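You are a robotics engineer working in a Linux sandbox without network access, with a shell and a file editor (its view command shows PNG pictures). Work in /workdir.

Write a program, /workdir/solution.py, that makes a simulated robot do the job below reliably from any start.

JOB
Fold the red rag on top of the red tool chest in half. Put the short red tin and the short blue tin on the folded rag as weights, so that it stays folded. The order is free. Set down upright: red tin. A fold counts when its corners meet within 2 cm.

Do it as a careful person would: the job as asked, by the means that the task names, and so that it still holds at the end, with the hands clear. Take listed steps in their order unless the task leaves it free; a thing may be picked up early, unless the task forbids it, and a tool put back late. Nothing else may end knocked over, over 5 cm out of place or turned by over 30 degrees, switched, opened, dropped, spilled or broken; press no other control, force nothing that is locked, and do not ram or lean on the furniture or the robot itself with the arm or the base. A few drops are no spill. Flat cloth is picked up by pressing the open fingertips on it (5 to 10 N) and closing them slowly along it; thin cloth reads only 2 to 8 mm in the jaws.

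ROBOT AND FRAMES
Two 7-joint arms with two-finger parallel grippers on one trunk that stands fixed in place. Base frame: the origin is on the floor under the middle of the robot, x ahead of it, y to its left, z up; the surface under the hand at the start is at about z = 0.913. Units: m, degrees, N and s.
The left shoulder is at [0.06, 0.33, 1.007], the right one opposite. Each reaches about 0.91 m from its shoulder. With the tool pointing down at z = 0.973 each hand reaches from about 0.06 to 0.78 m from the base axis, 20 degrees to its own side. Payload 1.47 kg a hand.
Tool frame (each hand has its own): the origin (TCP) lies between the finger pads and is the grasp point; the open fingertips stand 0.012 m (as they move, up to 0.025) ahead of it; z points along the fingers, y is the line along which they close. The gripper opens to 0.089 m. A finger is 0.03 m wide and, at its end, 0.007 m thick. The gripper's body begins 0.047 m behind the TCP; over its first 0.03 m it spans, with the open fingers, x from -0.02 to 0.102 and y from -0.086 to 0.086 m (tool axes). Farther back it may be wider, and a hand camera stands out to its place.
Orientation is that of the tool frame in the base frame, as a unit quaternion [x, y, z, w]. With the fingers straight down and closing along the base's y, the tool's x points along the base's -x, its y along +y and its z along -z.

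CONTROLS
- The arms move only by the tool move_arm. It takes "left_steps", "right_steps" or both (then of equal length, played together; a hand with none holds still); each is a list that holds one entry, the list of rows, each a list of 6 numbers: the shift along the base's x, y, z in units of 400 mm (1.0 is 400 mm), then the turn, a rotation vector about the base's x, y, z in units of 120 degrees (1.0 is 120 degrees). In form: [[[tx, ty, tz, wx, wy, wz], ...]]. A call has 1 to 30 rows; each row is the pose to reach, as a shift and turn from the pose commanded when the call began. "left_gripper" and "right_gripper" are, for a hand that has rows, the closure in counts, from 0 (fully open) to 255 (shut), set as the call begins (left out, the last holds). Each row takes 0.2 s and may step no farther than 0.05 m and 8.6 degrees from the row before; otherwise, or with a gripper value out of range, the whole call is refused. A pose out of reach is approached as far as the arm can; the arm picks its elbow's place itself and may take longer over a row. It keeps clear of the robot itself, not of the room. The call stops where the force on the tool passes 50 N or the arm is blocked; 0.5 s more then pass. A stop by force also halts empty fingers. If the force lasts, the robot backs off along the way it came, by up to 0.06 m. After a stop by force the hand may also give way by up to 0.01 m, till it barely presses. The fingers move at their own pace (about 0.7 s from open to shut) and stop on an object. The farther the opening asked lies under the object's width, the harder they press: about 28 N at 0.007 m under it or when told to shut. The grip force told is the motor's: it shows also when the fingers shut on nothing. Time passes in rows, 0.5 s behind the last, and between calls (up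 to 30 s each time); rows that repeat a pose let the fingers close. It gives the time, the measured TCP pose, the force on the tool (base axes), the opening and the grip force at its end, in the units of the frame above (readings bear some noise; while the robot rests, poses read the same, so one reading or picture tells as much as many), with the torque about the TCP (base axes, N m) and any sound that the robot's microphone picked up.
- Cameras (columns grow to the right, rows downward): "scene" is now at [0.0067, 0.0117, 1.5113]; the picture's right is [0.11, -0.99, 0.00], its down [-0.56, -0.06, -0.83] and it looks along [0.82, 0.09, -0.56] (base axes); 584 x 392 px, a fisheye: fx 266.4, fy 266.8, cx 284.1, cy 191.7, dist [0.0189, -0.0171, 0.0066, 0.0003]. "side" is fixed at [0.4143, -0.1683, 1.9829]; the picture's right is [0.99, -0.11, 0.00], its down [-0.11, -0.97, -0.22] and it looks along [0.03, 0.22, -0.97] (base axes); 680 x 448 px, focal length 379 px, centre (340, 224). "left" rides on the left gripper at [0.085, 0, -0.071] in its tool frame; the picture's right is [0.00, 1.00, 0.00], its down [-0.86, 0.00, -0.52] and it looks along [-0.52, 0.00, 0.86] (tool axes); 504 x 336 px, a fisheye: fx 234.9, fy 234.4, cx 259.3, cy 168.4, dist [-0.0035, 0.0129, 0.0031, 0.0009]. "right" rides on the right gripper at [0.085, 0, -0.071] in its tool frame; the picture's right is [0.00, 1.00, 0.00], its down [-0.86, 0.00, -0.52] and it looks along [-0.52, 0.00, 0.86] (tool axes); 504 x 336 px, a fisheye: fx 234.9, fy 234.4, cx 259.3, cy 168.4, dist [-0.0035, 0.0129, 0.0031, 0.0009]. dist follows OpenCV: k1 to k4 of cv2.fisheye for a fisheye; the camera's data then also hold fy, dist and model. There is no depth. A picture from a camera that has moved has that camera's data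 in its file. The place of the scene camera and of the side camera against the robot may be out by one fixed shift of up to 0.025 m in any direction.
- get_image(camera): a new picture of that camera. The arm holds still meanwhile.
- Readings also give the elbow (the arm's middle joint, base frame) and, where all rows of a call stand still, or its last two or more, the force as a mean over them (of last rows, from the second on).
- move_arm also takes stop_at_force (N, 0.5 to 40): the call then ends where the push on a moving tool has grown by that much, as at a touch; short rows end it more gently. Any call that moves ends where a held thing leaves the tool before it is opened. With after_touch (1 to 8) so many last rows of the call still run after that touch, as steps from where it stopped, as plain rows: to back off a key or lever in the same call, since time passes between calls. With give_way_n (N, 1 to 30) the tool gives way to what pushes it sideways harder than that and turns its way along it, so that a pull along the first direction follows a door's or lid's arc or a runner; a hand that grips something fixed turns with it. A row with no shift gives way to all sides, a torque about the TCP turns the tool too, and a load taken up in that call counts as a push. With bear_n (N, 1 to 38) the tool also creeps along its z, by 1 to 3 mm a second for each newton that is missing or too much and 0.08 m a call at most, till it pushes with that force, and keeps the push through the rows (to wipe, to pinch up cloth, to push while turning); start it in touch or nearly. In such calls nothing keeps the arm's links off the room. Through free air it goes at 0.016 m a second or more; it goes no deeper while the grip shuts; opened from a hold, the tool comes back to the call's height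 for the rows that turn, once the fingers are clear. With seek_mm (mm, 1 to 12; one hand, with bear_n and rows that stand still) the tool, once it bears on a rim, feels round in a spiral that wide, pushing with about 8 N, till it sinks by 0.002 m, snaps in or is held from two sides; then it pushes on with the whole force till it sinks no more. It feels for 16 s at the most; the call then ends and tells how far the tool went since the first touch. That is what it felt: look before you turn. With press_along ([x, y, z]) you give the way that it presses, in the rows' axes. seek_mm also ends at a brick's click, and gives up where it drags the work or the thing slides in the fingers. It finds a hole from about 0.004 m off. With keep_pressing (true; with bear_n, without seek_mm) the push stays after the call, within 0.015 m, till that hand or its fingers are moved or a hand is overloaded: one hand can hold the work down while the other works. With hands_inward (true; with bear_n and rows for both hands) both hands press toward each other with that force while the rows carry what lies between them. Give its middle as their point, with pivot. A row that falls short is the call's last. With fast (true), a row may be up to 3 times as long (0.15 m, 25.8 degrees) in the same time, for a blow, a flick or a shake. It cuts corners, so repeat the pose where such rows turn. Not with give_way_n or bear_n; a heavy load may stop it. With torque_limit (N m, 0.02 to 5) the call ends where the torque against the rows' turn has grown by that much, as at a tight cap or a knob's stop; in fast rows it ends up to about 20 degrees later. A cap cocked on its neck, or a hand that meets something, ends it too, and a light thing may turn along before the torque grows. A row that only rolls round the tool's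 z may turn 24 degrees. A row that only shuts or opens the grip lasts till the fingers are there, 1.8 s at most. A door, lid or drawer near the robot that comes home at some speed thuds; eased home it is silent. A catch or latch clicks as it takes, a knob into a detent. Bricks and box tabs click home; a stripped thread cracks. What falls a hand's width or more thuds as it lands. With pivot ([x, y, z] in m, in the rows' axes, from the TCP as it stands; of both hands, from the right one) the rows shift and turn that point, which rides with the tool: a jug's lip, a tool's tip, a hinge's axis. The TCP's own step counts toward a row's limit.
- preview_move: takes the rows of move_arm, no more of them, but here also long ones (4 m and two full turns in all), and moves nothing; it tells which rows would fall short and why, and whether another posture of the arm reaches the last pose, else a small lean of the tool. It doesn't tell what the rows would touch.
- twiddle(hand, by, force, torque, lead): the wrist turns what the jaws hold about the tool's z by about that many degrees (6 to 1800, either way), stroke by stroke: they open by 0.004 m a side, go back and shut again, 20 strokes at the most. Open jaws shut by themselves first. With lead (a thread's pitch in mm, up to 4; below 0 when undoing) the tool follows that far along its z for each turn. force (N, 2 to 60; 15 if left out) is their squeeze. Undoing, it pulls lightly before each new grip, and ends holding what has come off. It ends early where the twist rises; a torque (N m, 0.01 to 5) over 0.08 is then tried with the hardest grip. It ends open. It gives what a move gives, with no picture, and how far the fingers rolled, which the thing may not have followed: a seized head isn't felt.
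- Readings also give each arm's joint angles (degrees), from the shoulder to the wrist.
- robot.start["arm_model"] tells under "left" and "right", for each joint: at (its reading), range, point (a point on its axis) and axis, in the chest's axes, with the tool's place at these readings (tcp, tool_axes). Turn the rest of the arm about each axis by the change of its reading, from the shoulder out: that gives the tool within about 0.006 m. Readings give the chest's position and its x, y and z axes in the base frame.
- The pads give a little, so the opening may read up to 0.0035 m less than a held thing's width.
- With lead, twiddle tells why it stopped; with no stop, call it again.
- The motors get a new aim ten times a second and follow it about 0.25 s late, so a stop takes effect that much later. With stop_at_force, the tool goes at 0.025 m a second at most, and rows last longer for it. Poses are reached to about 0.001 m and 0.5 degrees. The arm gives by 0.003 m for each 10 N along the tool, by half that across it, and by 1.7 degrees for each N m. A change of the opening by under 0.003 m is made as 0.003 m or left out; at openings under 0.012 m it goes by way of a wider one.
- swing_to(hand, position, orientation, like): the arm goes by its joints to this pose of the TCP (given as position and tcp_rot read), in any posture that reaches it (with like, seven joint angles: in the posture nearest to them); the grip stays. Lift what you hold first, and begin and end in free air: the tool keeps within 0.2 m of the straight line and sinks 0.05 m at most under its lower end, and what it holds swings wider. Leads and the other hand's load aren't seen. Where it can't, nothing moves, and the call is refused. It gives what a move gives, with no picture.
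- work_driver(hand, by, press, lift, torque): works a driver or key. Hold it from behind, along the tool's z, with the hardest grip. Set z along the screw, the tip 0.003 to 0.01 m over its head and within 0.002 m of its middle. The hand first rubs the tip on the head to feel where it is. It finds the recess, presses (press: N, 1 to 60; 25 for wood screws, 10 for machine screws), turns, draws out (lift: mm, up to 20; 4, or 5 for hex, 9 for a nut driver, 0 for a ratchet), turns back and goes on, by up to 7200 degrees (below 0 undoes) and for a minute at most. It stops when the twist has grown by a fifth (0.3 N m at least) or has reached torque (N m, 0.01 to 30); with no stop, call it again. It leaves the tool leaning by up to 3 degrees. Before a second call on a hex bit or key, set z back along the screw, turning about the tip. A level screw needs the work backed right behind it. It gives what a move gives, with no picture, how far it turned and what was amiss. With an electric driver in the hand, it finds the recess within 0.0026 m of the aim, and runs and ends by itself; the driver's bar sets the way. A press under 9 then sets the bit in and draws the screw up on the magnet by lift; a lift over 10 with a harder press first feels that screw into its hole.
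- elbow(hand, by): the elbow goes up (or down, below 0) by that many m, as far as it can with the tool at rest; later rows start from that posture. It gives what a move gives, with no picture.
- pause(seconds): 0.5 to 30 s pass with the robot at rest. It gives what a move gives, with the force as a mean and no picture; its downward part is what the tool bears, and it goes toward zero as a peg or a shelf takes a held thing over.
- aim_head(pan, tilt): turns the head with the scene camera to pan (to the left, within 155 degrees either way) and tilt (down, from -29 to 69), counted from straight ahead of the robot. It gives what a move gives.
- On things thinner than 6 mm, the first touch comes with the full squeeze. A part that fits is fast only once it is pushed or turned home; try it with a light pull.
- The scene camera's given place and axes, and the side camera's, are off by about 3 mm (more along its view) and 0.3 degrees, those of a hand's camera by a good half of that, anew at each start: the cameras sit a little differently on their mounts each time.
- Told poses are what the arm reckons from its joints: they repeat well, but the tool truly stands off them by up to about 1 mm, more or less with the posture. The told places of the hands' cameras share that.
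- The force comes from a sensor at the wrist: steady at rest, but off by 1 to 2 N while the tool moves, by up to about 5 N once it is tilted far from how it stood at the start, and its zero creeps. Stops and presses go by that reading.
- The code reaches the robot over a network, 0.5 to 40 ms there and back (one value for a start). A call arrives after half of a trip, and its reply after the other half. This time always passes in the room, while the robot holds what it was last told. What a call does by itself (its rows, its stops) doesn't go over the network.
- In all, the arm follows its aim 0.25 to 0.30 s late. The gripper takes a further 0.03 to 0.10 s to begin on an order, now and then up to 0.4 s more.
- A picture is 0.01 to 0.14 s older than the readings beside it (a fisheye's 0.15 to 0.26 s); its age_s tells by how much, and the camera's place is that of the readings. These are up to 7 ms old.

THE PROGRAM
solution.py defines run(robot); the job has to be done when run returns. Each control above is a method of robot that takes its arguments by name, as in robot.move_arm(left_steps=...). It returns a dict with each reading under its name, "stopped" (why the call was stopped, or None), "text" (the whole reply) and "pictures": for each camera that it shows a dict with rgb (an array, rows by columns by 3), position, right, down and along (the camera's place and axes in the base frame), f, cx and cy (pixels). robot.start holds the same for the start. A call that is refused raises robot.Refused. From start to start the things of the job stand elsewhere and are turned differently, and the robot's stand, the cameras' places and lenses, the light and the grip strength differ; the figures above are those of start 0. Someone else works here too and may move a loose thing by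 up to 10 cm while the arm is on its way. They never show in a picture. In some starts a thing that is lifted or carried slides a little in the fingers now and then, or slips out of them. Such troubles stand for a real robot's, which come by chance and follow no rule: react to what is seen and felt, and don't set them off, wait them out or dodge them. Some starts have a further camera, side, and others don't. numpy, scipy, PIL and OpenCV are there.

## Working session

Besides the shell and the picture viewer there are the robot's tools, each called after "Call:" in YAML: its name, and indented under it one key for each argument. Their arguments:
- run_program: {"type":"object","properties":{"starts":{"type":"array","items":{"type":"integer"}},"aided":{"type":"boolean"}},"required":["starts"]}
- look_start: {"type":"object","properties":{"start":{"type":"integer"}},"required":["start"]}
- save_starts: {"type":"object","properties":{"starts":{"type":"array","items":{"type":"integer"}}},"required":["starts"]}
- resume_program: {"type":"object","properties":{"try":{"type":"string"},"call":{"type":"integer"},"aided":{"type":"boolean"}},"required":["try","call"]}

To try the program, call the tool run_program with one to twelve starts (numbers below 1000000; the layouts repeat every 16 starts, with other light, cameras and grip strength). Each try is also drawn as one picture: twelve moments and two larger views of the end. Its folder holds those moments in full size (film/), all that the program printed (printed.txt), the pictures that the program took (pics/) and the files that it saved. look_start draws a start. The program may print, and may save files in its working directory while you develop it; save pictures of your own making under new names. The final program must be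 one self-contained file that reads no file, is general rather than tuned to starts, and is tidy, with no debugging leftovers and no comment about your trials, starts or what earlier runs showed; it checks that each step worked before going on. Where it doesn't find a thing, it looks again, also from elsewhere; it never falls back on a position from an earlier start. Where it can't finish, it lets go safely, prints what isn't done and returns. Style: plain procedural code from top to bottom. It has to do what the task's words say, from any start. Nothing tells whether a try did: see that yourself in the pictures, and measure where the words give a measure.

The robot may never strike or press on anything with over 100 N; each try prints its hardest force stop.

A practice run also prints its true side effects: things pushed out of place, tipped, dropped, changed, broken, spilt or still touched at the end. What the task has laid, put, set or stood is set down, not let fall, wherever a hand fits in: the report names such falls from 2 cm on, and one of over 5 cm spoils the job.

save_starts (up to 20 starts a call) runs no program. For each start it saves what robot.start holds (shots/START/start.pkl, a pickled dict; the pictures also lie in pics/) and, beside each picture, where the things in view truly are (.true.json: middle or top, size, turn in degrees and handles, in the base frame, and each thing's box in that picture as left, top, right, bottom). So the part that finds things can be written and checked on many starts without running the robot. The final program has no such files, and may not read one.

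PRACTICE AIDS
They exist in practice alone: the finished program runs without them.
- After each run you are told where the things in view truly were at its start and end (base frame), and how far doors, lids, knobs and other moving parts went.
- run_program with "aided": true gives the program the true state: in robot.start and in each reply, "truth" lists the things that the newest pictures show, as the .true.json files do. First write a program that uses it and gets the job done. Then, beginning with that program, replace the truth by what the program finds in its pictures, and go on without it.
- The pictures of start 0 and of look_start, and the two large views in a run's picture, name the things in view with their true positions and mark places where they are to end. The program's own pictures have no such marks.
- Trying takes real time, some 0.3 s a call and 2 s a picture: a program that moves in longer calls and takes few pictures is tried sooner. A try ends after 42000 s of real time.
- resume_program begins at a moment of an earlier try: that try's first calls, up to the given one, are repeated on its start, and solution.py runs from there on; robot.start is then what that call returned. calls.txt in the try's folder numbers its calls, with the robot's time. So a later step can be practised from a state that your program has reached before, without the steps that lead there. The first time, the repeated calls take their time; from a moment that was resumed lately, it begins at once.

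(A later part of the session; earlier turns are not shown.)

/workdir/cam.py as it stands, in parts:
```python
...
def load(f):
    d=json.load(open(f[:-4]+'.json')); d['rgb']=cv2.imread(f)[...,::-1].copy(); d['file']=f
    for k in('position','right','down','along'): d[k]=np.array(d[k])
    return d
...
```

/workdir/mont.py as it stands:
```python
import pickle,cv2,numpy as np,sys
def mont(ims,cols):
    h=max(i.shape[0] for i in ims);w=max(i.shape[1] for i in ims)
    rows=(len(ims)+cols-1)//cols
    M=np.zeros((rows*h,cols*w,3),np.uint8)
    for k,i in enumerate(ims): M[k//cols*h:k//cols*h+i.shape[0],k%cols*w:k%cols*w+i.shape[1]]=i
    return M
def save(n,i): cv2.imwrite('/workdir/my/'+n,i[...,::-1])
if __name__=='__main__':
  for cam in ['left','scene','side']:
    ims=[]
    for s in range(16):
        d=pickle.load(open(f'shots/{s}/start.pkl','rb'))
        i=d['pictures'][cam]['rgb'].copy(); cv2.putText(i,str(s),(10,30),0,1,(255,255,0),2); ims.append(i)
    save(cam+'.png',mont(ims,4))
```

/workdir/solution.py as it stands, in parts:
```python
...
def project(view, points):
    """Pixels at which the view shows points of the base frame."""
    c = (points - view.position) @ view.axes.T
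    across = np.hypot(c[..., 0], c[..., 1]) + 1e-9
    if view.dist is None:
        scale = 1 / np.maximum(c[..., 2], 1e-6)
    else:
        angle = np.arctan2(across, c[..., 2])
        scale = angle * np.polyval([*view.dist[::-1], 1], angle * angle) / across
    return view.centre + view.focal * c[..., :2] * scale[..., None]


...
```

Call:
run_program:
  starts: [3002,3003,3004,3005,3006,3007,3008]

```text
start 3002: the program ran to its end; ended at 180 s after 98 calls; force stops 0; side effects: none; picture: runs/046_start3002/film.png
truly, at the start (base frame, m): shop rag middle [0.519, -0.001, 0.914], its own corners [[0.615, 0.199, 0.914], [0.33, 0.098, 0.914], [0.426, -0.191, 0.914], [0.711, -0.09, 0.914]], 100% lying open; mechanic's chest top top [0.52, 0.15, 0.913], turned -90.0 degrees; paste tin middle [0.345, 0.391, 0.948], turned 58.0 degrees; tips tin middle [0.671, 0.272, 0.938], turned 41.0 degrees; wax tin middle [0.48, 0.397, 0.943], turned 180.0 degrees; tee hex key middle [0.71, 0.025, 1.398], turned -90.0 degrees; mechanic chest wrenches drawer middle [0.446, 0.15, 0.836], slid to 0.0 (shut 0.0, open 0.344); tee hex key middle [0.71, -0.14, 1.395], turned -90.0 degrees
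truly, at the end (base frame, m): shop rag middle [0.591, 0.025, 0.916], its own corners [[0.614, 0.198, 0.914], [0.609, 0.193, 0.924], [0.705, -0.093, 0.924], [0.702, -0.094, 0.914]], 52% lying open; mechanic's chest top top [0.52, 0.15, 0.913], turned -90.0 degrees; paste tin middle [0.58, 0.072, 0.95], turned 68.0 degrees; tips tin middle [0.612, -0.018, 0.94], turned 43.0 degrees; wax tin middle [0.48, 0.397, 0.943], turned 180.0 degrees; tip twelve drawer middle [0.629, -0.57, 1.157], slid to 0.0 (shut 0.0, open 0.144); tip twenty drawer middle [0.629, -0.57, 1.229], slid to 0.0 (shut 0.0, open 0.144); tip five drawer middle [0.629, -0.57, 1.085], slid to 0.0 (shut 0.0, open 0.144); mechanic chest wrenches drawer middle [0.446, 0.15, 0.836], slid to 0.0 (shut 0.0, open 0.344)
truly, parts that move: mechanic chest wrenches drawer slides from 0 (shut) to 344 (open) mm: 0 at the start, 0 to 0 on the way, 0 at the end; tip twelve drawer slides from 0 (shut) to 144 (open) mm: 0 at the start, 0 to 0 on the way, 0 at the end; tip twenty drawer slides from 0 (shut) to 144 (open) mm: 0 at the start, 0 to 0 on the way, 0 at the end; tip five drawer slides from 0 (shut) to 144 (open) mm: 0 at the start, 0 to 0 on the way, 0 at the end; mechanic chest sockets drawer slides from 0 (shut) to 344 (open) mm: 0 at the start, 0 to 0 on the way, 0 at the end; mechanic chest drills drawer slides from 0 (shut) to 344 (open) mm: 0 at the start, 0 to 0 on the way, 0 at the end; mechanic chest files drawer slides from 0 (shut) to 344 (open) mm: 0 at the start, 0 to 0 on the way, 0 at the end; mechanic chest clamps drawer slides from 0 (shut) to 344 (open) mm: 0 at the start, 0 to 0 on the way, 0 at the end
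Done: the rag is folded and both tins stand on it.

start 3003: the program ran to its end; ended at 177 s after 97 calls; force stops 0; side effects: none; picture: runs/046_start3003/film.png
truly, at the start (base frame, m): shop rag middle [0.569, -0.101, 0.914], its own corners [[0.665, 0.099, 0.914], [0.38, -0.002, 0.914], [0.476, -0.291, 0.914], [0.761, -0.19, 0.914]], 100% lying open; mechanic's chest top top [0.57, 0.05, 0.913], turned -90.0 degrees; paste tin middle [0.403, 0.15, 0.948], turned 51.0 degrees; tips tin middle [0.62, 0.218, 0.938], turned -111.0 degrees; mechanic chest wrenches drawer middle [0.496, 0.05, 0.836], slid to 0.0 (shut 0.0, open 0.344); wax tin middle [0.661, 0.33, 0.943], turned 180.0 degrees; tee hex key middle [0.76, -0.075, 1.398], turned -90.0 degrees
truly, at the end (base frame, m): shop rag middle [0.644, -0.073, 0.916], its own corners [[0.669, 0.099, 0.914], [0.667, 0.095, 0.923], [0.758, -0.191, 0.923], [0.752, -0.194, 0.914]], 53% lying open; mechanic's chest top top [0.57, 0.05, 0.913], turned -90.0 degrees; paste tin middle [0.666, -0.118, 0.95], turned 62.0 degrees; tips tin middle [0.638, -0.027, 0.94], turned -107.0 degrees; wax tin middle [0.661, 0.33, 0.943], turned 180.0 degrees
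truly, parts that move: mechanic chest wrenches drawer slides from 0 (shut) to 344 (open) mm: 0 at the start, 0 to 0 on the way, 0 at the end; mechanic chest sockets drawer slides from 0 (shut) to 344 (open) mm: 0 at the start, 0 to 0 on the way, 0 at the end; mechanic chest drills drawer slides from 0 (shut) to 344 (open) mm: 0 at the start, 0 to 0 on the way, 0 at the end; mechanic chest files drawer slides from 0 (shut) to 344 (open) mm: 0 at the start, 0 to 0 on the way, 0 at the end; tip five drawer slides from 0 (shut) to 144 (open) mm: 0 at the start, 0 to 0 on the way, 0 at the end; mechanic chest clamps drawer slides from 0 (shut) to 344 (open) mm: 0 at the start, 0 to 0 on the way, 0 at the end
Done: the rag is folded and both tins stand on it.

start 3004: the program ran to its end; ended at 220 s after 122 calls; force stops 0; side effects: none; picture: runs/046_start3004/film.png
truly, at the start (base frame, m): shop rag middle [0.569, -0.101, 0.914], its own corners [[0.665, 0.099, 0.914], [0.38, -0.002, 0.914], [0.476, -0.291, 0.914], [0.761, -0.19, 0.914]], 100% lying open; mechanic's chest top top [0.57, 0.05, 0.913], turned -90.0 degrees; paste tin middle [0.418, 0.212, 0.948], turned -168.0 degrees; tips tin middle [0.588, 0.325, 0.938], turned 173.0 degrees; wax tin middle [0.431, 0.33, 0.943], turned 180.0 degrees; mechanic chest wrenches drawer middle [0.496, 0.05, 0.836], slid to 0.0 (shut 0.0, open 0.344)
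truly, at the end (base frame, m): shop rag middle [0.642, -0.076, 0.916], its own corners [[0.664, 0.097, 0.914], [0.664, 0.092, 0.922], [0.756, -0.193, 0.924], [0.752, -0.194, 0.914]], 52% lying open; mechanic's chest top top [0.57, 0.05, 0.913], turned -90.0 degrees; paste tin middle [0.664, -0.12, 0.95], turned -167.0 degrees; tips tin middle [0.629, -0.03, 0.94], turned 174.0 degrees; wax tin middle [0.431, 0.33, 0.943], turned 180.0 degrees
truly, parts that move: mechanic chest wrenches drawer slides from 0 (shut) to 344 (open) mm: 0 at the start, 0 to 0 on the way, 0 at the end; mechanic chest sockets drawer slides from 0 (shut) to 344 (open) mm: 0 at the start, 0 to 0 on the way, 0 at the end; mechanic chest drills drawer slides from 0 (shut) to 344 (open) mm: 0 at the start, 0 to 0 on the way, 0 at the end; mechanic chest files drawer slides from 0 (shut) to 344 (open) mm: 0 at the start, 0 to 0 on the way, 0 at the end; tip five drawer slides from 0 (shut) to 144 (open) mm: 0 at the start, 0 to 0 on the way, 0 at the end; mechanic chest clamps drawer slides from 0 (shut) to 344 (open) mm: 0 at the start, 0 to 0 on the way, 0 at the end
Setback: the blue tin is not in the fingers
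Done: the rag is folded and both tins stand on it.

start 3005: the program ran to its end; ended at 182 s after 97 calls; force stops 0; side effects: none; picture: runs/046_start3005/film.png
truly, at the start (base frame, m): shop rag middle [0.569, -0.051, 0.914], its own corners [[0.665, 0.149, 0.914], [0.38, 0.048, 0.914], [0.476, -0.241, 0.914], [0.761, -0.14, 0.914]], 100% lying open; mechanic's chest top top [0.57, 0.1, 0.913], turned -90.0 degrees; paste tin middle [0.528, 0.296, 0.948], turned 109.0 degrees; tips tin middle [0.638, 0.318, 0.938], turned 123.0 degrees; wax tin middle [0.436, 0.38, 0.943], turned 180.0 degrees; mechanic chest wrenches drawer middle [0.496, 0.1, 0.836], slid to 0.0 (shut 0.0, open 0.344); mechanic chest sockets drawer middle [0.496, 0.1, 0.761], slid to 0.0 (shut 0.0, open 0.344)
truly, at the end (base frame, m): shop rag middle [0.643, -0.024, 0.915], its own corners [[0.668, 0.148, 0.914], [0.667, 0.145, 0.922], [0.755, -0.142, 0.924], [0.75, -0.145, 0.914]], 52% lying open; mechanic's chest top top [0.57, 0.1, 0.913], turned -90.0 degrees; paste tin middle [0.632, 0.025, 0.95], turned 105.0 degrees; tips tin middle [0.658, -0.068, 0.94], turned 122.0 degrees; wax tin middle [0.436, 0.38, 0.943], turned 180.0 degrees; tip twelve drawer middle [0.679, -0.62, 1.157], slid to 0.0 (shut 0.0, open 0.144); tip twenty drawer middle [0.679, -0.62, 1.229], slid to 0.0 (shut 0.0, open 0.144)
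truly, parts that move: mechanic chest wrenches drawer slides from 0 (shut) to 344 (open) mm: 0 at the start, 0 to 0 on the way, 0 at the end; mechanic chest sockets drawer slides from 0 (shut) to 344 (open) mm: 0 at the start, 0 to 0 on the way, 0 at the end; tip twelve drawer slides from 0 (shut) to 144 (open) mm: 0 at the start, 0 to 0 on the way, 0 at the end; tip twenty drawer slides from 0 (shut) to 144 (open) mm: 0 at the start, 0 to 0 on the way, 0 at the end; tip five drawer slides from 0 (shut) to 144 (open) mm: 0 at the start, 0 to 0 on the way, 0 at the end; mechanic chest drills drawer slides from 0 (shut) to 344 (open) mm: 0 at the start, 0 to 0 on the way, 0 at the end; mechanic chest files drawer slides from 0 (shut) to 344 (open) mm: 0 at the start, 0 to 0 on the way, 0 at the end; mechanic chest clamps drawer slides from 0 (shut) to 344 (open) mm: 0 at the start, 0 to 0 on the way, 0 at the end
Done: the rag is folded and both tins stand on it.

start 3006: the program ran to its end; ended at 282 s after 152 calls; force stops 0; side effects: none; picture: runs/046_start3006/film.png
truly, at the start (base frame, m): shop rag middle [0.519, -0.051, 0.914], its own corners [[0.615, 0.149, 0.914], [0.33, 0.048, 0.914], [0.426, -0.241, 0.914], [0.711, -0.14, 0.914]], 100% lying open; mechanic's chest top top [0.52, 0.1, 0.913], turned -90.0 degrees; paste tin middle [0.542, 0.199, 0.948], turned -63.0 degrees; tips tin middle [0.517, 0.389, 0.938], turned -18.0 degrees; wax tin middle [0.376, 0.38, 0.943], turned 180.0 degrees; mechanic chest wrenches drawer middle [0.446, 0.1, 0.836], slid to 0.0 (shut 0.0, open 0.344); tee hex key middle [0.71, -0.025, 1.398], turned -90.0 degrees; tee hex key middle [0.71, 0.14, 1.401], turned -90.0 degrees
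truly, at the end (base frame, m): shop rag middle [0.591, -0.024, 0.915], its own corners [[0.612, 0.148, 0.914], [0.613, 0.146, 0.92], [0.706, -0.14, 0.924], [0.701, -0.143, 0.914]], 53% lying open; mechanic's chest top top [0.52, 0.1, 0.913], turned -90.0 degrees; paste tin middle [0.581, 0.024, 0.95], turned -56.0 degrees; tips tin middle [0.611, -0.069, 0.94], turned -48.0 degrees; wax tin middle [0.376, 0.38, 0.943], turned 180.0 degrees; tip twenty drawer middle [0.629, -0.62, 1.229], slid to 0.0 (shut 0.0, open 0.144); tip five drawer middle [0.629, -0.62, 1.085], slid to 0.0 (shut 0.0, open 0.144); mechanic chest wrenches drawer middle [0.446, 0.1, 0.836], slid to 0.0 (shut 0.0, open 0.344)
truly, parts that move: mechanic chest wrenches drawer slides from 0 (shut) to 344 (open) mm: 0 at the start, 0 to 0 on the way, 0 at the end; tip twelve drawer slides from 0 (shut) to 144 (open) mm: 0 at the start, 0 to 0 on the way, 0 at the end; tip twenty drawer slides from 0 (shut) to 144 (open) mm: 0 at the start, 0 to 0 on the way, 0 at the end; tip five drawer slides from 0 (shut) to 144 (open) mm: 0 at the start, 0 to 0 on the way, 0 at the end; mechanic chest sockets drawer slides from 0 (shut) to 344 (open) mm: 0 at the start, 0 to 0 on the way, 0 at the end; mechanic chest drills drawer slides from 0 (shut) to 344 (open) mm: 0 at the start, 0 to 0 on the way, 0 at the end; mechanic chest files drawer slides from 0 (shut) to 344 (open) mm: 0 at the start, 0 to 0 on the way, 0 at the end; mechanic chest clamps drawer slides from 0 (shut) to 344 (open) mm: 0 at the start, 0 to 0 on the way, 0 at the end
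Setback: the blue tin is not in the fingers
Setback: a move was stopped: stopped in row 6 (left hand): the held thing left the tool; the commanded pose is now the measured one
Done: the rag is folded and both tins stand on it.

start 3007: the program ran to its end; ended at 314 s after 171 calls; force stops 0; side effects: none; picture: runs/046_start3007/film.png
truly, at the start (base frame, m): shop rag middle [0.569, -0.001, 0.914], its own corners [[0.665, 0.199, 0.914], [0.38, 0.098, 0.914], [0.476, -0.191, 0.914], [0.761, -0.09, 0.914]], 100% lying open; mechanic's chest top top [0.57, 0.15, 0.913], turned -90.0 degrees; paste tin middle [0.486, 0.426, 0.948], turned 150.0 degrees; tips tin middle [0.731, 0.291, 0.938], turned 135.0 degrees; wax tin middle [0.58, 0.43, 0.943], turned 180.0 degrees
truly, at the end (base frame, m): shop rag middle [0.644, 0.026, 0.915], its own corners [[0.669, 0.198, 0.914], [0.667, 0.194, 0.922], [0.758, -0.092, 0.923], [0.752, -0.095, 0.914]], 52% lying open; mechanic's chest top top [0.57, 0.15, 0.913], turned -90.0 degrees; paste tin middle [0.632, 0.071, 0.95], turned 156.0 degrees; tips tin middle [0.662, -0.02, 0.94], turned 118.0 degrees; wax tin middle [0.58, 0.43, 0.943], turned 180.0 degrees; tip twelve drawer middle [0.679, -0.57, 1.157], slid to 0.0 (shut 0.0, open 0.144); tip twenty drawer middle [0.679, -0.57, 1.229], slid to 0.0 (shut 0.0, open 0.144); tip five drawer middle [0.679, -0.57, 1.085], slid to 0.0 (shut 0.0, open 0.144); mechanic chest wrenches drawer middle [0.496, 0.15, 0.836], slid to 0.0 (shut 0.0, open 0.344); shroud five drawer middle [0.679, -0.57, 1.301], slid to 0.0 (shut 0.0, open 0.144)
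truly, parts that move: tip twelve drawer slides from 0 (shut) to 144 (open) mm: 0 at the start, 0 to 0 on the way, 0 at the end; tip twenty drawer slides from 0 (shut) to 144 (open) mm: 0 at the start, 0 to 0 on the way, 0 at the end; tip five drawer slides from 0 (shut) to 144 (open) mm: 0 at the start, 0 to 0 on the way, 0 at the end; mechanic chest wrenches drawer slides from 0 (shut) to 344 (open) mm: 0 at the start, 0 to 0 on the way, 0 at the end; shroud five drawer slides from 0 (shut) to 144 (open) mm: 0 at the start, 0 to 0 on the way, 0 at the end; mechanic chest sockets drawer slides from 0 (shut) to 344 (open) mm: 0 at the start, 0 to 0 on the way, 0 at the end; mechanic chest drills drawer slides from 0 (shut) to 344 (open) mm: 0 at the start, 0 to 0 on the way, 0 at the end; mechanic chest files drawer slides from 0 (shut) to 344 (open) mm: 0 at the start, 0 to 0 on the way, 0 at the end
Setback: a move was stopped: stopped in row 5 (left hand): the force on the tool changed by as much as was asked; the commanded pose now lies on the row's line, as far along as the tool got
Setback: a move was stopped: stopped in row 10 (left hand): the held thing left the tool; the commanded pose is now the measured one
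Setback: a move was stopped: stopped in row 6 (left hand): the held thing left the tool; the commanded pose is now the measured one
Done: the rag is folded and both tins stand on it.

start 3008: the program ran to its end; ended at 185 s after 98 calls; force stops 0; side effects: none; picture: runs/046_start3008/film.png
truly, at the start (base frame, m): shop rag middle [0.569, -0.051, 0.914], its own corners [[0.665, 0.149, 0.914], [0.38, 0.048, 0.914], [0.476, -0.241, 0.914], [0.761, -0.14, 0.914]], 100% lying open; mechanic's chest top top [0.57, 0.1, 0.913], turned -90.0 degrees; paste tin middle [0.683, 0.319, 0.948], turned -74.0 degrees; tips tin middle [0.418, 0.42, 0.938], turned 65.0 degrees; mechanic chest wrenches drawer middle [0.496, 0.1, 0.836], slid to 0.0 (shut 0.0, open 0.344); wax tin middle [0.53, 0.411, 0.943], turned 180.0 degrees; mechanic chest sockets drawer middle [0.496, 0.1, 0.761], slid to 0.0 (shut 0.0, open 0.344)
truly, at the end (base frame, m): shop rag middle [0.644, -0.023, 0.915], its own corners [[0.67, 0.149, 0.914], [0.671, 0.145, 0.923], [0.756, -0.143, 0.924], [0.751, -0.144, 0.914]], 52% lying open; mechanic's chest top top [0.57, 0.1, 0.913], turned -90.0 degrees; paste tin middle [0.635, 0.025, 0.95], turned -73.0 degrees; tips tin middle [0.661, -0.066, 0.94], turned 70.0 degrees; wax tin middle [0.53, 0.411, 0.943], turned 180.0 degrees; tip twelve drawer middle [0.679, -0.62, 1.157], slid to 0.0 (shut 0.0, open 0.144); tip twenty drawer middle [0.679, -0.62, 1.229], slid to 0.0 (shut 0.0, open 0.144); tip five drawer middle [0.679, -0.62, 1.085], slid to 0.0 (shut 0.0, open 0.144)
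truly, parts that move: mechanic chest wrenches drawer slides from 0 (shut) to 344 (open) mm: 0 at the start, 0 to 0 on the way, 0 at the end; mechanic chest sockets drawer slides from 0 (shut) to 344 (open) mm: 0 at the start, 0 to 0 on the way, 0 at the end; tip twenty drawer slides from 0 (shut) to 144 (open) mm: 0 at the start, 0 to 0 on the way, 0 at the end; tip five drawer slides from 0 (shut) to 144 (open) mm: 0 at the start, 0 to 0 on the way, 0 at the end; mechanic chest drills drawer slides from 0 (shut) to 344 (open) mm: 0 at the start, 0 to 0 on the way, 0 at the end; mechanic chest files drawer slides from 0 (shut) to 344 (open) mm: 0 at the start, 0 to 0 on the way, 0 at the end; mechanic chest clamps drawer slides from 0 (shut) to 344 (open) mm: 0 at the start, 0 to 0 on the way, 0 at the end; tip twelve drawer slides from 0 (shut) to 144 (open) mm: 0 at the start, 0 to 0 on the way, 0 at the end
Done: the rag is folded and both tins stand on it.
```

Call:
run_program:
  starts: [3009,3010,3011,3012,3013,3014,3015]

```text
start 3009: the program ran to its end; ended at 195 s after 100 calls; force stops 0; side effects: none; picture: runs/047_start3009/film.png
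truly, at the start (base frame, m): shop rag middle [0.569, -0.101, 0.914], its own corners [[0.665, 0.099, 0.914], [0.38, -0.002, 0.914], [0.476, -0.291, 0.914], [0.761, -0.19, 0.914]], 100% lying open; mechanic's chest top top [0.57, 0.05, 0.913], turned -90.0 degrees; paste tin middle [0.401, 0.363, 0.948], turned -100.0 degrees; tips tin middle [0.769, 0.361, 0.938], turned -4.0 degrees; mechanic chest wrenches drawer middle [0.496, 0.05, 0.836], slid to 0.0 (shut 0.0, open 0.344); wax tin middle [0.61, 0.33, 0.943], turned 180.0 degrees; tee hex key middle [0.76, -0.075, 1.398], turned -90.0 degrees
truly, at the end (base frame, m): shop rag middle [0.643, -0.074, 0.915], its own corners [[0.669, 0.098, 0.914], [0.667, 0.094, 0.923], [0.756, -0.193, 0.924], [0.75, -0.195, 0.914]], 53% lying open; mechanic's chest top top [0.57, 0.05, 0.913], turned -90.0 degrees; paste tin middle [0.631, -0.025, 0.95], turned -97.0 degrees; tips tin middle [0.662, -0.12, 0.94], turned -47.0 degrees; wax tin middle [0.61, 0.33, 0.943], turned 180.0 degrees
truly, parts that move: mechanic chest wrenches drawer slides from 0 (shut) to 344 (open) mm: 0 at the start, 0 to 0 on the way, 0 at the end; mechanic chest sockets drawer slides from 0 (shut) to 344 (open) mm: 0 at the start, 0 to 0 on the way, 0 at the end; mechanic chest drills drawer slides from 0 (shut) to 344 (open) mm: 0 at the start, 0 to 0 on the way, 0 at the end; mechanic chest files drawer slides from 0 (shut) to 344 (open) mm: 0 at the start, 0 to 0 on the way, 0 at the end; tip five drawer slides from 0 (shut) to 144 (open) mm: 0 at the start, 0 to 0 on the way, 0 at the end; mechanic chest clamps drawer slides from 0 (shut) to 344 (open) mm: 0 at the start, 0 to 0 on the way, 0 at the end
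Done: the rag is folded and both tins stand on it.

start 3010: the program ran to its end; ended at 180 s after 96 calls; force stops 0; side effects: none; picture: runs/047_start3010/film.png
truly, at the start (base frame, m): shop rag middle [0.569, -0.051, 0.914], its own corners [[0.665, 0.149, 0.914], [0.38, 0.048, 0.914], [0.476, -0.241, 0.914], [0.761, -0.139, 0.914]], 100% lying open; mechanic's chest top top [0.57, 0.1, 0.913], turned -90.0 degrees; paste tin middle [0.526, 0.225, 0.948], turned 21.0 degrees; tips tin middle [0.671, 0.225, 0.938], turned 174.0 degrees; mechanic chest wrenches drawer middle [0.496, 0.1, 0.836], slid to 0.0 (shut 0.0, open 0.344); wax tin middle [0.602, 0.38, 0.943], turned 180.0 degrees
truly, at the end (base frame, m): shop rag middle [0.643, -0.024, 0.915], its own corners [[0.668, 0.148, 0.914], [0.667, 0.144, 0.922], [0.757, -0.144, 0.923], [0.753, -0.144, 0.914]], 53% lying open; mechanic's chest top top [0.57, 0.1, 0.913], turned -90.0 degrees; paste tin middle [0.635, 0.025, 0.95], turned 25.0 degrees; tips tin middle [0.662, -0.066, 0.94], turned 169.0 degrees; wax tin middle [0.602, 0.38, 0.943], turned 180.0 degrees; tip twenty drawer middle [0.679, -0.62, 1.229], slid to 0.0 (shut 0.0, open 0.144); tip five drawer middle [0.679, -0.62, 1.085], slid to 0.0 (shut 0.0, open 0.144)
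truly, parts that move: mechanic chest wrenches drawer slides from 0 (shut) to 344 (open) mm: 0 at the start, 0 to 0 on the way, 0 at the end; tip twelve drawer slides from 0 (shut) to 144 (open) mm: 0 at the start, 0 to 0 on the way, 0 at the end; tip twenty drawer slides from 0 (shut) to 144 (open) mm: 0 at the start, 0 to 0 on the way, 0 at the end; tip five drawer slides from 0 (shut) to 144 (open) mm: 0 at the start, 0 to 0 on the way, 0 at the end; mechanic chest sockets drawer slides from 0 (shut) to 344 (open) mm: 0 at the start, 0 to 0 on the way, 0 at the end; mechanic chest drills drawer slides from 0 (shut) to 344 (open) mm: 0 at the start, 0 to 0 on the way, 0 at the end; mechanic chest files drawer slides from 0 (shut) to 344 (open) mm: 0 at the start, 0 to 0 on the way, 0 at the end; mechanic chest clamps drawer slides from 0 (shut) to 344 (open) mm: 0 at the start, 0 to 0 on the way, 0 at the end
Done: the rag is folded and both tins stand on it.

start 3011: the program ran to its end; ended at 347 s after 155 calls; force stops 0; side effects: none; picture: runs/047_start3011/film.png
truly, at the start (base frame, m): shop rag middle [0.519, -0.101, 0.914], its own corners [[0.615, 0.099, 0.914], [0.33, -0.002, 0.914], [0.426, -0.291, 0.914], [0.711, -0.19, 0.914]], 100% lying open; mechanic's chest top top [0.52, 0.05, 0.913], turned -90.0 degrees; paste tin middle [0.677, 0.201, 0.948], turned 113.0 degrees; tips tin middle [0.69, 0.131, 0.938], turned 175.0 degrees; mechanic chest wrenches drawer middle [0.446, 0.05, 0.836], slid to 0.0 (shut 0.0, open 0.344); wax tin middle [0.613, 0.33, 0.943], turned 180.0 degrees; mechanic chest sockets drawer middle [0.446, 0.05, 0.761], slid to 0.0 (shut 0.0, open 0.344); tee hex key middle [0.71, 0.09, 1.401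], turned -90.0 degrees; tee hex key middle [0.71, 0.255, 1.404], turned -90.0 degrees
truly, at the end (base frame, m): shop rag middle [0.594, -0.074, 0.915], its own corners [[0.621, 0.098, 0.914], [0.62, 0.094, 0.923], [0.706, -0.194, 0.924], [0.702, -0.195, 0.914]], 52% lying open; mechanic's chest top top [0.52, 0.05, 0.913], turned -90.0 degrees; paste tin middle [0.587, -0.029, 0.95], turned -79.0 degrees; tips tin middle [0.614, -0.117, 0.94], turned 175.0 degrees; wax tin middle [0.613, 0.33, 0.943], turned 180.0 degrees; tip twelve drawer middle [0.629, -0.67, 1.157], slid to 0.0 (shut 0.0, open 0.144); tip twenty drawer middle [0.629, -0.67, 1.229], slid to 0.0 (shut 0.0, open 0.144); tip five drawer middle [0.629, -0.67, 1.085], slid to 0.0 (shut 0.0, open 0.144)
truly, parts that move: mechanic chest wrenches drawer slides from 0 (shut) to 344 (open) mm: 0 at the start, 0 to 0 on the way, 0 at the end; mechanic chest sockets drawer slides from 0 (shut) to 344 (open) mm: 0 at the start, 0 to 0 on the way, 0 at the end; tip twelve drawer slides from 0 (shut) to 144 (open) mm: 0 at the start, 0 to 0 on the way, 0 at the end; tip five drawer slides from 0 (shut) to 144 (open) mm: 0 at the start, 0 to 0 on the way, 0 at the end; mechanic chest drills drawer slides from 0 (shut) to 344 (open) mm: 0 at the start, 0 to 0 on the way, 0 at the end; mechanic chest files drawer slides from 0 (shut) to 344 (open) mm: 0 at the start, 0 to 0 on the way, 0 at the end; mechanic chest clamps drawer slides from 0 (shut) to 344 (open) mm: 0 at the start, 0 to 0 on the way, 0 at the end; tip twenty drawer slides from 0 (shut) to 144 (open) mm: 0 at the start, 0 to 0 on the way, 0 at the end
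Done: the rag is folded and both tins stand on it.

start 3012: the program ran to its end; ended at 195 s after 99 calls; force stops 0; side effects: none; picture: runs/047_start3012/film.png
truly, at the start (base frame, m): shop rag middle [0.569, -0.001, 0.914], its own corners [[0.665, 0.199, 0.914], [0.38, 0.098, 0.914], [0.476, -0.191, 0.914], [0.761, -0.09, 0.914]], 100% lying open; mechanic's chest top top [0.57, 0.15, 0.913], turned -90.0 degrees; paste tin middle [0.561, 0.349, 0.948], turned -77.0 degrees; tips tin middle [0.772, 0.252, 0.938], turned 144.0 degrees; mechanic chest wrenches drawer middle [0.496, 0.15, 0.836], slid to 0.0 (shut 0.0, open 0.344); tee hex key middle [0.76, -0.14, 1.395], turned -90.0 degrees
truly, at the end (base frame, m): shop rag middle [0.642, 0.026, 0.915], its own corners [[0.666, 0.198, 0.914], [0.663, 0.194, 0.923], [0.757, -0.091, 0.924], [0.752, -0.094, 0.914]], 53% lying open; mechanic's chest top top [0.57, 0.15, 0.913], turned -90.0 degrees; paste tin middle [0.659, -0.018, 0.95], turned -79.0 degrees; tips tin middle [0.633, 0.065, 0.94], turned 56.0 degrees; wax tin middle [0.648, 0.43, 0.943], turned 180.0 degrees; tip twelve drawer middle [0.679, -0.57, 1.157], slid to 0.0 (shut 0.0, open 0.144); tip twenty drawer middle [0.679, -0.57, 1.229], slid to 0.0 (shut 0.0, open 0.144); tip five drawer middle [0.679, -0.57, 1.085], slid to 0.0 (shut 0.0, open 0.144); mechanic chest wrenches drawer middle [0.496, 0.15, 0.836], slid to 0.0 (shut 0.0, open 0.344); shroud five drawer middle [0.679, -0.57, 1.301], slid to 0.0 (shut 0.0, open 0.144)
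truly, parts that move: mechanic chest wrenches drawer slides from 0 (shut) to 344 (open) mm: 0 at the start, 0 to 0 on the way, 0 at the end; tip twelve drawer slides from 0 (shut) to 144 (open) mm: 0 at the start, 0 to 0 on the way, 0 at the end; tip twenty drawer slides from 0 (shut) to 144 (open) mm: 0 at the start, 0 to 0 on the way, 0 at the end; tip five drawer slides from 0 (shut) to 144 (open) mm: 0 at the start, 0 to 0 on the way, 0 at the end; shroud five drawer slides from 0 (shut) to 144 (open) mm: 0 at the start, 0 to 0 on the way, 0 at the end; mechanic chest sockets drawer slides from 0 (shut) to 344 (open) mm: 0 at the start, 0 to 0 on the way, 0 at the end; mechanic chest drills drawer slides from 0 (shut) to 344 (open) mm: 0 at the start, 0 to 0 on the way, 0 at the end; mechanic chest files drawer slides from 0 (shut) to 344 (open) mm: 0 at the start, 0 to 0 on the way, 0 at the end
Done: the rag is folded and both tins stand on it.

start 3013: the program ran to its end; ended at 181 s after 97 calls; force stops 0; side effects: none; picture: runs/047_start3013/film.png
truly, at the start (base frame, m): shop rag middle [0.519, -0.051, 0.914], its own corners [[0.615, 0.149, 0.914], [0.33, 0.048, 0.914], [0.426, -0.241, 0.914], [0.711, -0.139, 0.914]], 100% lying open; mechanic's chest top top [0.52, 0.1, 0.913], turned -90.0 degrees; paste tin middle [0.359, 0.359, 0.948], turned -14.0 degrees; tips tin middle [0.563, 0.229, 0.938], turned -129.0 degrees; tee hex key middle [0.71, -0.19, 1.395], turned -90.0 degrees; wax tin middle [0.48, 0.44, 0.943], turned -180.0 degrees; tee hex key middle [0.71, -0.025, 1.398], turned -90.0 degrees; mechanic chest wrenches drawer middle [0.446, 0.1, 0.836], slid to 0.0 (shut 0.0, open 0.344); tee hex key middle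 [0.71, 0.14, 1.401], turned -90.0 degrees; tee hex key middle [0.71, 0.305, 1.404], turned -90.0 degrees
truly, at the end (base frame, m): shop rag middle [0.594, -0.023, 0.916], its own corners [[0.619, 0.149, 0.914], [0.617, 0.145, 0.923], [0.707, -0.142, 0.924], [0.701, -0.144, 0.914]], 52% lying open; mechanic's chest top top [0.52, 0.1, 0.913], turned -90.0 degrees; paste tin middle [0.612, -0.064, 0.95], turned -15.0 degrees; tips tin middle [0.586, 0.025, 0.94], turned -129.0 degrees; wax tin middle [0.48, 0.44, 0.943], turned -180.0 degrees; tip five drawer middle [0.629, -0.62, 1.085], slid to 0.0 (shut 0.0, open 0.144); mechanic chest wrenches drawer middle [0.446, 0.1, 0.836], slid to 0.0 (shut 0.0, open 0.344)
truly, parts that move: mechanic chest wrenches drawer slides from 0 (shut) to 344 (open) mm: 0 at the start, 0 to 0 on the way, 0 at the end; tip twelve drawer slides from 0 (shut) to 144 (open) mm: 0 at the start, 0 to 0 on the way, 0 at the end; tip twenty drawer slides from 0 (shut) to 144 (open) mm: 0 at the start, 0 to 0 on the way, 0 at the end; tip five drawer slides from 0 (shut) to 144 (open) mm: 0 at the start, 0 to 0 on the way, 0 at the end; shroud five drawer slides from 0 (shut) to 144 (open) mm: 0 at the start, 0 to 0 on the way, 0 at the end; mechanic chest sockets drawer slides from 0 (shut) to 344 (open) mm: 0 at the start, 0 to 0 on the way, 0 at the end; mechanic chest drills drawer slides from 0 (shut) to 344 (open) mm: 0 at the start, 0 to 0 on the way, 0 at the end; mechanic chest files drawer slides from 0 (shut) to 344 (open) mm: 0 at the start, 0 to 0 on the way, 0 at the end
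Done: the rag is folded and both tins stand on it.

start 3014: the program ran to its end; ended at 182 s after 97 calls; force stops 0; side effects: none; picture: runs/047_start3014/film.png
truly, at the start (base frame, m): shop rag middle [0.569, -0.001, 0.914], its own corners [[0.665, 0.199, 0.914], [0.38, 0.098, 0.914], [0.476, -0.191, 0.914], [0.761, -0.09, 0.914]], 100% lying open; mechanic's chest top top [0.57, 0.15, 0.913], turned -90.0 degrees; paste tin middle [0.648, 0.272, 0.948], turned 154.0 degrees; tips tin middle [0.57, 0.407, 0.938], turned 49.0 degrees; mechanic chest wrenches drawer middle [0.496, 0.15, 0.836], slid to 0.0 (shut 0.0, open 0.344)
truly, at the end (base frame, m): shop rag middle [0.64, 0.024, 0.915], its own corners [[0.663, 0.196, 0.914], [0.657, 0.191, 0.924], [0.755, -0.093, 0.924], [0.752, -0.094, 0.914]], 52% lying open; mechanic's chest top top [0.57, 0.15, 0.913], turned -90.0 degrees; paste tin middle [0.631, 0.068, 0.95], turned 156.0 degrees; tips tin middle [0.66, -0.021, 0.94], turned 50.0 degrees; wax tin middle [0.651, 0.43, 0.943], turned 180.0 degrees; tip twelve drawer middle [0.679, -0.57, 1.157], slid to 0.0 (shut 0.0, open 0.144); tip twenty drawer middle [0.679, -0.57, 1.229], slid to 0.0 (shut 0.0, open 0.144); tip five drawer middle [0.679, -0.57, 1.085], slid to 0.0 (shut 0.0, open 0.144); shroud five drawer middle [0.679, -0.57, 1.301], slid to 0.0 (shut 0.0, open 0.144); mechanic chest wrenches drawer middle [0.496, 0.15, 0.836], slid to 0.0 (shut 0.0, open 0.344)
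truly, parts that move: mechanic chest wrenches drawer slides from 0 (shut) to 344 (open) mm: 0 at the start, 0 to 0 on the way, 0 at the end; tip twelve drawer slides from 0 (shut) to 144 (open) mm: 0 at the start, 0 to 0 on the way, 0 at the end; tip twenty drawer slides from 0 (shut) to 144 (open) mm: 0 at the start, 0 to 0 on the way, 0 at the end; tip five drawer slides from 0 (shut) to 144 (open) mm: 0 at the start, 0 to 0 on the way, 0 at the end; shroud five drawer slides from 0 (shut) to 144 (open) mm: 0 at the start, 0 to 0 on the way, 0 at the end; mechanic chest sockets drawer slides from 0 (shut) to 344 (open) mm: 0 at the start, 0 to 0 on the way, 0 at the end; mechanic chest drills drawer slides from 0 (shut) to 344 (open) mm: 0 at the start, 0 to 0 on the way, 0 at the end; mechanic chest files drawer slides from 0 (shut) to 344 (open) mm: 0 at the start, 0 to 0 on the way, 0 at the end
Done: the rag is folded and both tins stand on it.

start 3015: the program ran to its end; ended at 184 s after 98 calls; force stops 0; side effects: none; picture: runs/047_start3015/film.png
truly, at the start (base frame, m): shop rag middle [0.569, -0.101, 0.914], its own corners [[0.665, 0.099, 0.914], [0.38, -0.002, 0.914], [0.476, -0.291, 0.914], [0.761, -0.19, 0.914]], 100% lying open; mechanic's chest top top [0.57, 0.05, 0.913], turned -90.0 degrees; paste tin middle [0.584, 0.32, 0.948], turned -125.0 degrees; tips tin middle [0.754, 0.176, 0.938], turned -124.0 degrees; mechanic chest wrenches drawer middle [0.496, 0.05, 0.836], slid to 0.0 (shut 0.0, open 0.344); wax tin middle [0.694, 0.33, 0.943], turned 180.0 degrees
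truly, at the end (base frame, m): shop rag middle [0.644, -0.074, 0.915], its own corners [[0.668, 0.098, 0.914], [0.668, 0.094, 0.923], [0.757, -0.193, 0.924], [0.752, -0.194, 0.914]], 52% lying open; mechanic's chest top top [0.57, 0.05, 0.913], turned -90.0 degrees; paste tin middle [0.632, -0.027, 0.95], turned -127.0 degrees; tips tin middle [0.662, -0.119, 0.94], turned -128.0 degrees; wax tin middle [0.694, 0.33, 0.943], turned 180.0 degrees
truly, parts that move: mechanic chest wrenches drawer slides from 0 (shut) to 344 (open) mm: 0 at the start, 0 to 0 on the way, 0 at the end; mechanic chest sockets drawer slides from 0 (shut) to 344 (open) mm: 0 at the start, 0 to 0 on the way, 0 at the end; mechanic chest drills drawer slides from 0 (shut) to 344 (open) mm: 0 at the start, 0 to 0 on the way, 0 at the end; mechanic chest files drawer slides from 0 (shut) to 344 (open) mm: 0 at the start, 0 to 0 on the way, 0 at the end; tip five drawer slides from 0 (shut) to 144 (open) mm: 0 at the start, 0 to 0 on the way, 0 at the end; mechanic chest clamps drawer slides from 0 (shut) to 344 (open) mm: 0 at the start, 0 to 0 on the way, 0 at the end
Done: the rag is folded and both tins stand on it.
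```

```bash
cd /workdir; cmp solution.py solution_v45.py && python3 - <<'E'
import numpy as np,glob,cv2,cam
from mont import *
D={3000:([[0.616,0.148,0.914],[0.612,0.144,0.923],[0.707,-0.142,0.924],[0.702,-0.144,0.914]],[0.583,0.023]),
3001:([[0.668,0.1,0.914],[0.665,0.097,0.923],[0.755,-0.191,0.924],[0.751,-0.192,0.914]],[0.665,-0.116]),
3002:([[0.614,0.198,0.914],[0.609,0.193,0.924],[0.705,-0.093,0.924],[0.702,-0.094,0.914]],[0.58,0.072]),
3003:([[0.669,0.099,0.914],[0.667,0.095,0.923],[0.758,-0.191,0.923],[0.752,-0.194,0.914]],[0.666,-0.118]),
3004:([[0.664,0.097,0.914],[0.664,0.092,0.922],[0.756,-0.193,0.924],[0.752,-0.194,0.914]],[0.664,-0.12]),
3005:([[0.668,0.148,0.914],[0.667,0.145,0.922],[0.755,-0.142,0.924],[0.75,-0.145,0.914]],[0.632,0.025]),
3006:([[0.612,0.148,0.914],[0.613,0.146,0.92],[0.706,-0.14,0.924],[0.701,-0.143,0.914]],[0.581,0.024]),
3007:([[0.669,0.198,0.914],[0.667,0.194,0.922],[0.758,-0.092,0.923],[0.752,-0.095,0.914]],[0.632,0.071]),
3008:([[0.67,0.149,0.914],[0.671,0.145,0.923],[0.756,-0.143,0.924],[0.751,-0.144,0.914]],[0.635,0.025]),
3009:([[0.669,0.098,0.914],[0.667,0.094,0.923],[0.756,-0.193,0.924],[0.75,-0.195,0.914]],[0.631,-0.025]),
3010:([[0.668,0.148,0.914],[0.667,0.144,0.922],[0.757,-0.144,0.923],[0.753,-0.144,0.914]],[0.635,0.025]),
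3011:([[0.621,0.098,0.914],[0.62,0.094,0.923],[0.706,-0.194,0.924],[0.702,-0.195,0.914]],[0.587,-0.029]),
3012:([[0.666,0.198,0.914],[0.663,0.194,0.923],[0.757,-0.091,0.924],[0.752,-0.094,0.914]],[0.659,-0.018]),
3013:([[0.619,0.149,0.914],[0.617,0.145,0.923],[0.707,-0.142,0.924],[0.701,-0.144,0.914]],[0.612,-0.064]),
3014:([[0.663,0.196,0.914],[0.657,0.191,0.924],[0.755,-0.093,0.924],[0.752,-0.094,0.914]],[0.631,0.068]),
3015:([[0.668,0.098,0.914],[0.668,0.094,0.923],[0.757,-0.193,0.924],[0.752,-0.194,0.914]],[0.632,-0.027])}
ims=[];G=[]
def crop(f,X,size=150):
    p=cam.load(f);u,v=cam.project(p,X);r=235*0.065/np.linalg.norm(X-p['position'])
    if not(40<u<464 and 30<v<260): return None
    return cv2.resize(cv2.getRectSubPix(p['rgb'],(int(2*r),)*2,(float(u),float(v))),(size,size),interpolation=cv2.INTER_CUBIC)
for s,(c,r) in D.items():
    c=np.array(c);G+=[np.linalg.norm(c[0]-c[1]),np.linalg.norm(c[2]-c[3])]
    fs=sorted(glob.glob(f'runs/04[5-7]_start{s}/pics/*.png'))[-8:];X=np.r_[r,0.95]
    fs.sort(key=lambda f:abs(np.linalg.norm((cam.load(f)['position']-X)[:2])-0.22))
    i=next(k for k in(crop(f,X) for f in fs) if k is not None);cv2.putText(i,str(s),(2,14),0,.5,(255,255,0),1);ims.append(i)
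X=np.r_[D[3011][1],0.95]
ims+=[k for k in(crop(f,X) for f in sorted(glob.glob('runs/047_start3011/pics/*.png'))[-11:]) if k is not None][-8:]
print(np.round(np.array([min(G),np.mean(G),max(G)])*1000,1));save('ends.png',mont(ims,8))
E
```

```text
[ 6.4 10.5 12.7]
```

View /workdir/my/ends.png

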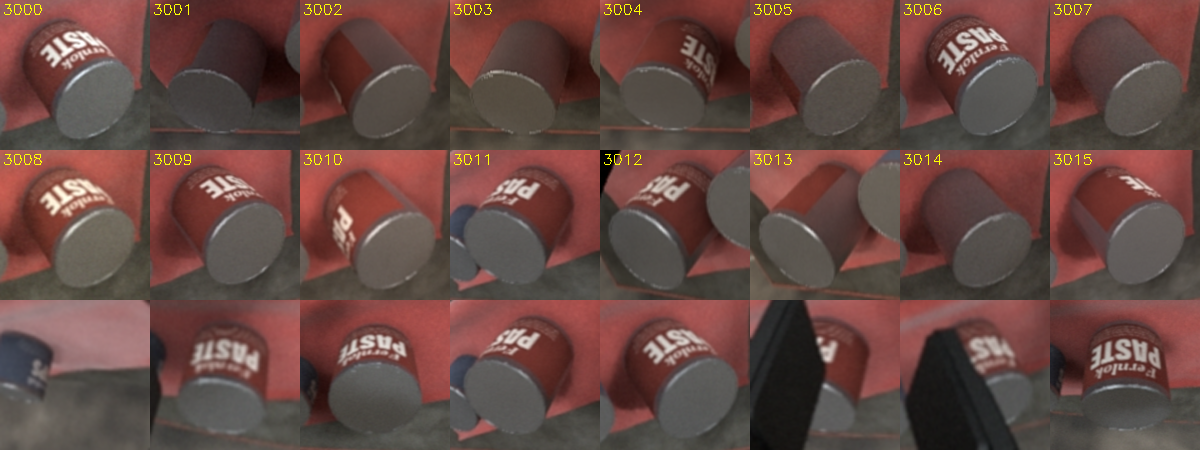

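View /workdir/runs/046_start3007/film.png

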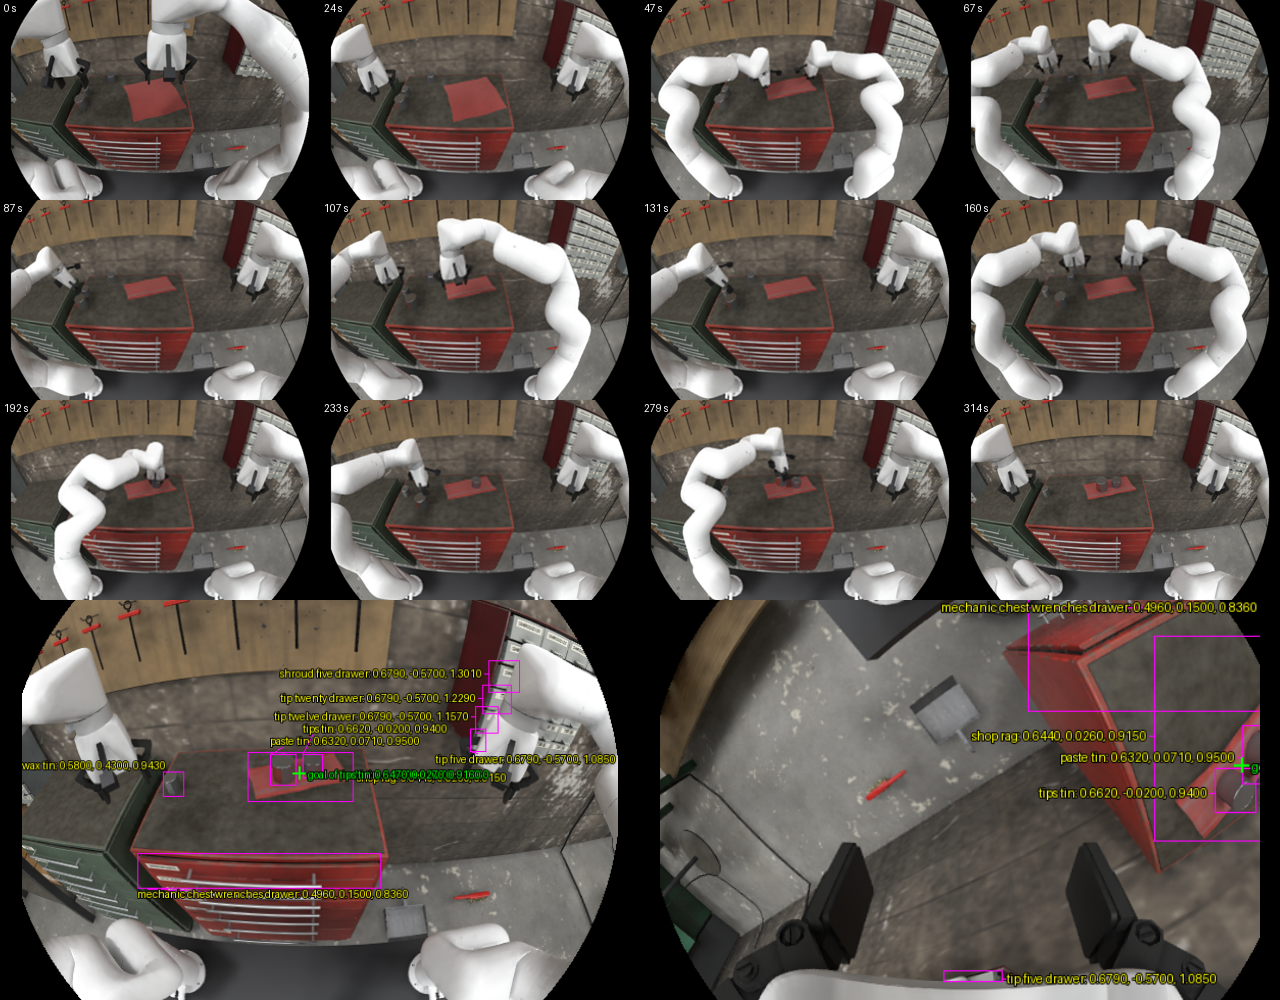

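```bash
cd /workdir && cmp solution.py runs/047_start3015/solution.py && echo same; grep -nE "open\(|pickle|truth|imwrite|print\(|_wrap|sleep" solution.py; python3 - <<'E'
import ast,re
s=open('solution.py').read();t=ast.parse(s)
names=[n.name for n in t.body if isinstance(n,(ast.FunctionDef,ast.ClassDef))]+[x.id for n in t.body if isinstance(n,ast.Assign) for x in ast.walk(n.targets[0]) if isinstance(x,ast.Name)]
print('unused:',[n for n in names if len(re.findall(r'\b'+n+r'\b',s))<2])
E
```

```text
same
934:            print("Setback:", trouble)
938:    print("Not done: " + ", ".join(undone) if undone else "Done: the rag is folded and both tins stand on it.")
unused: ['run']
```

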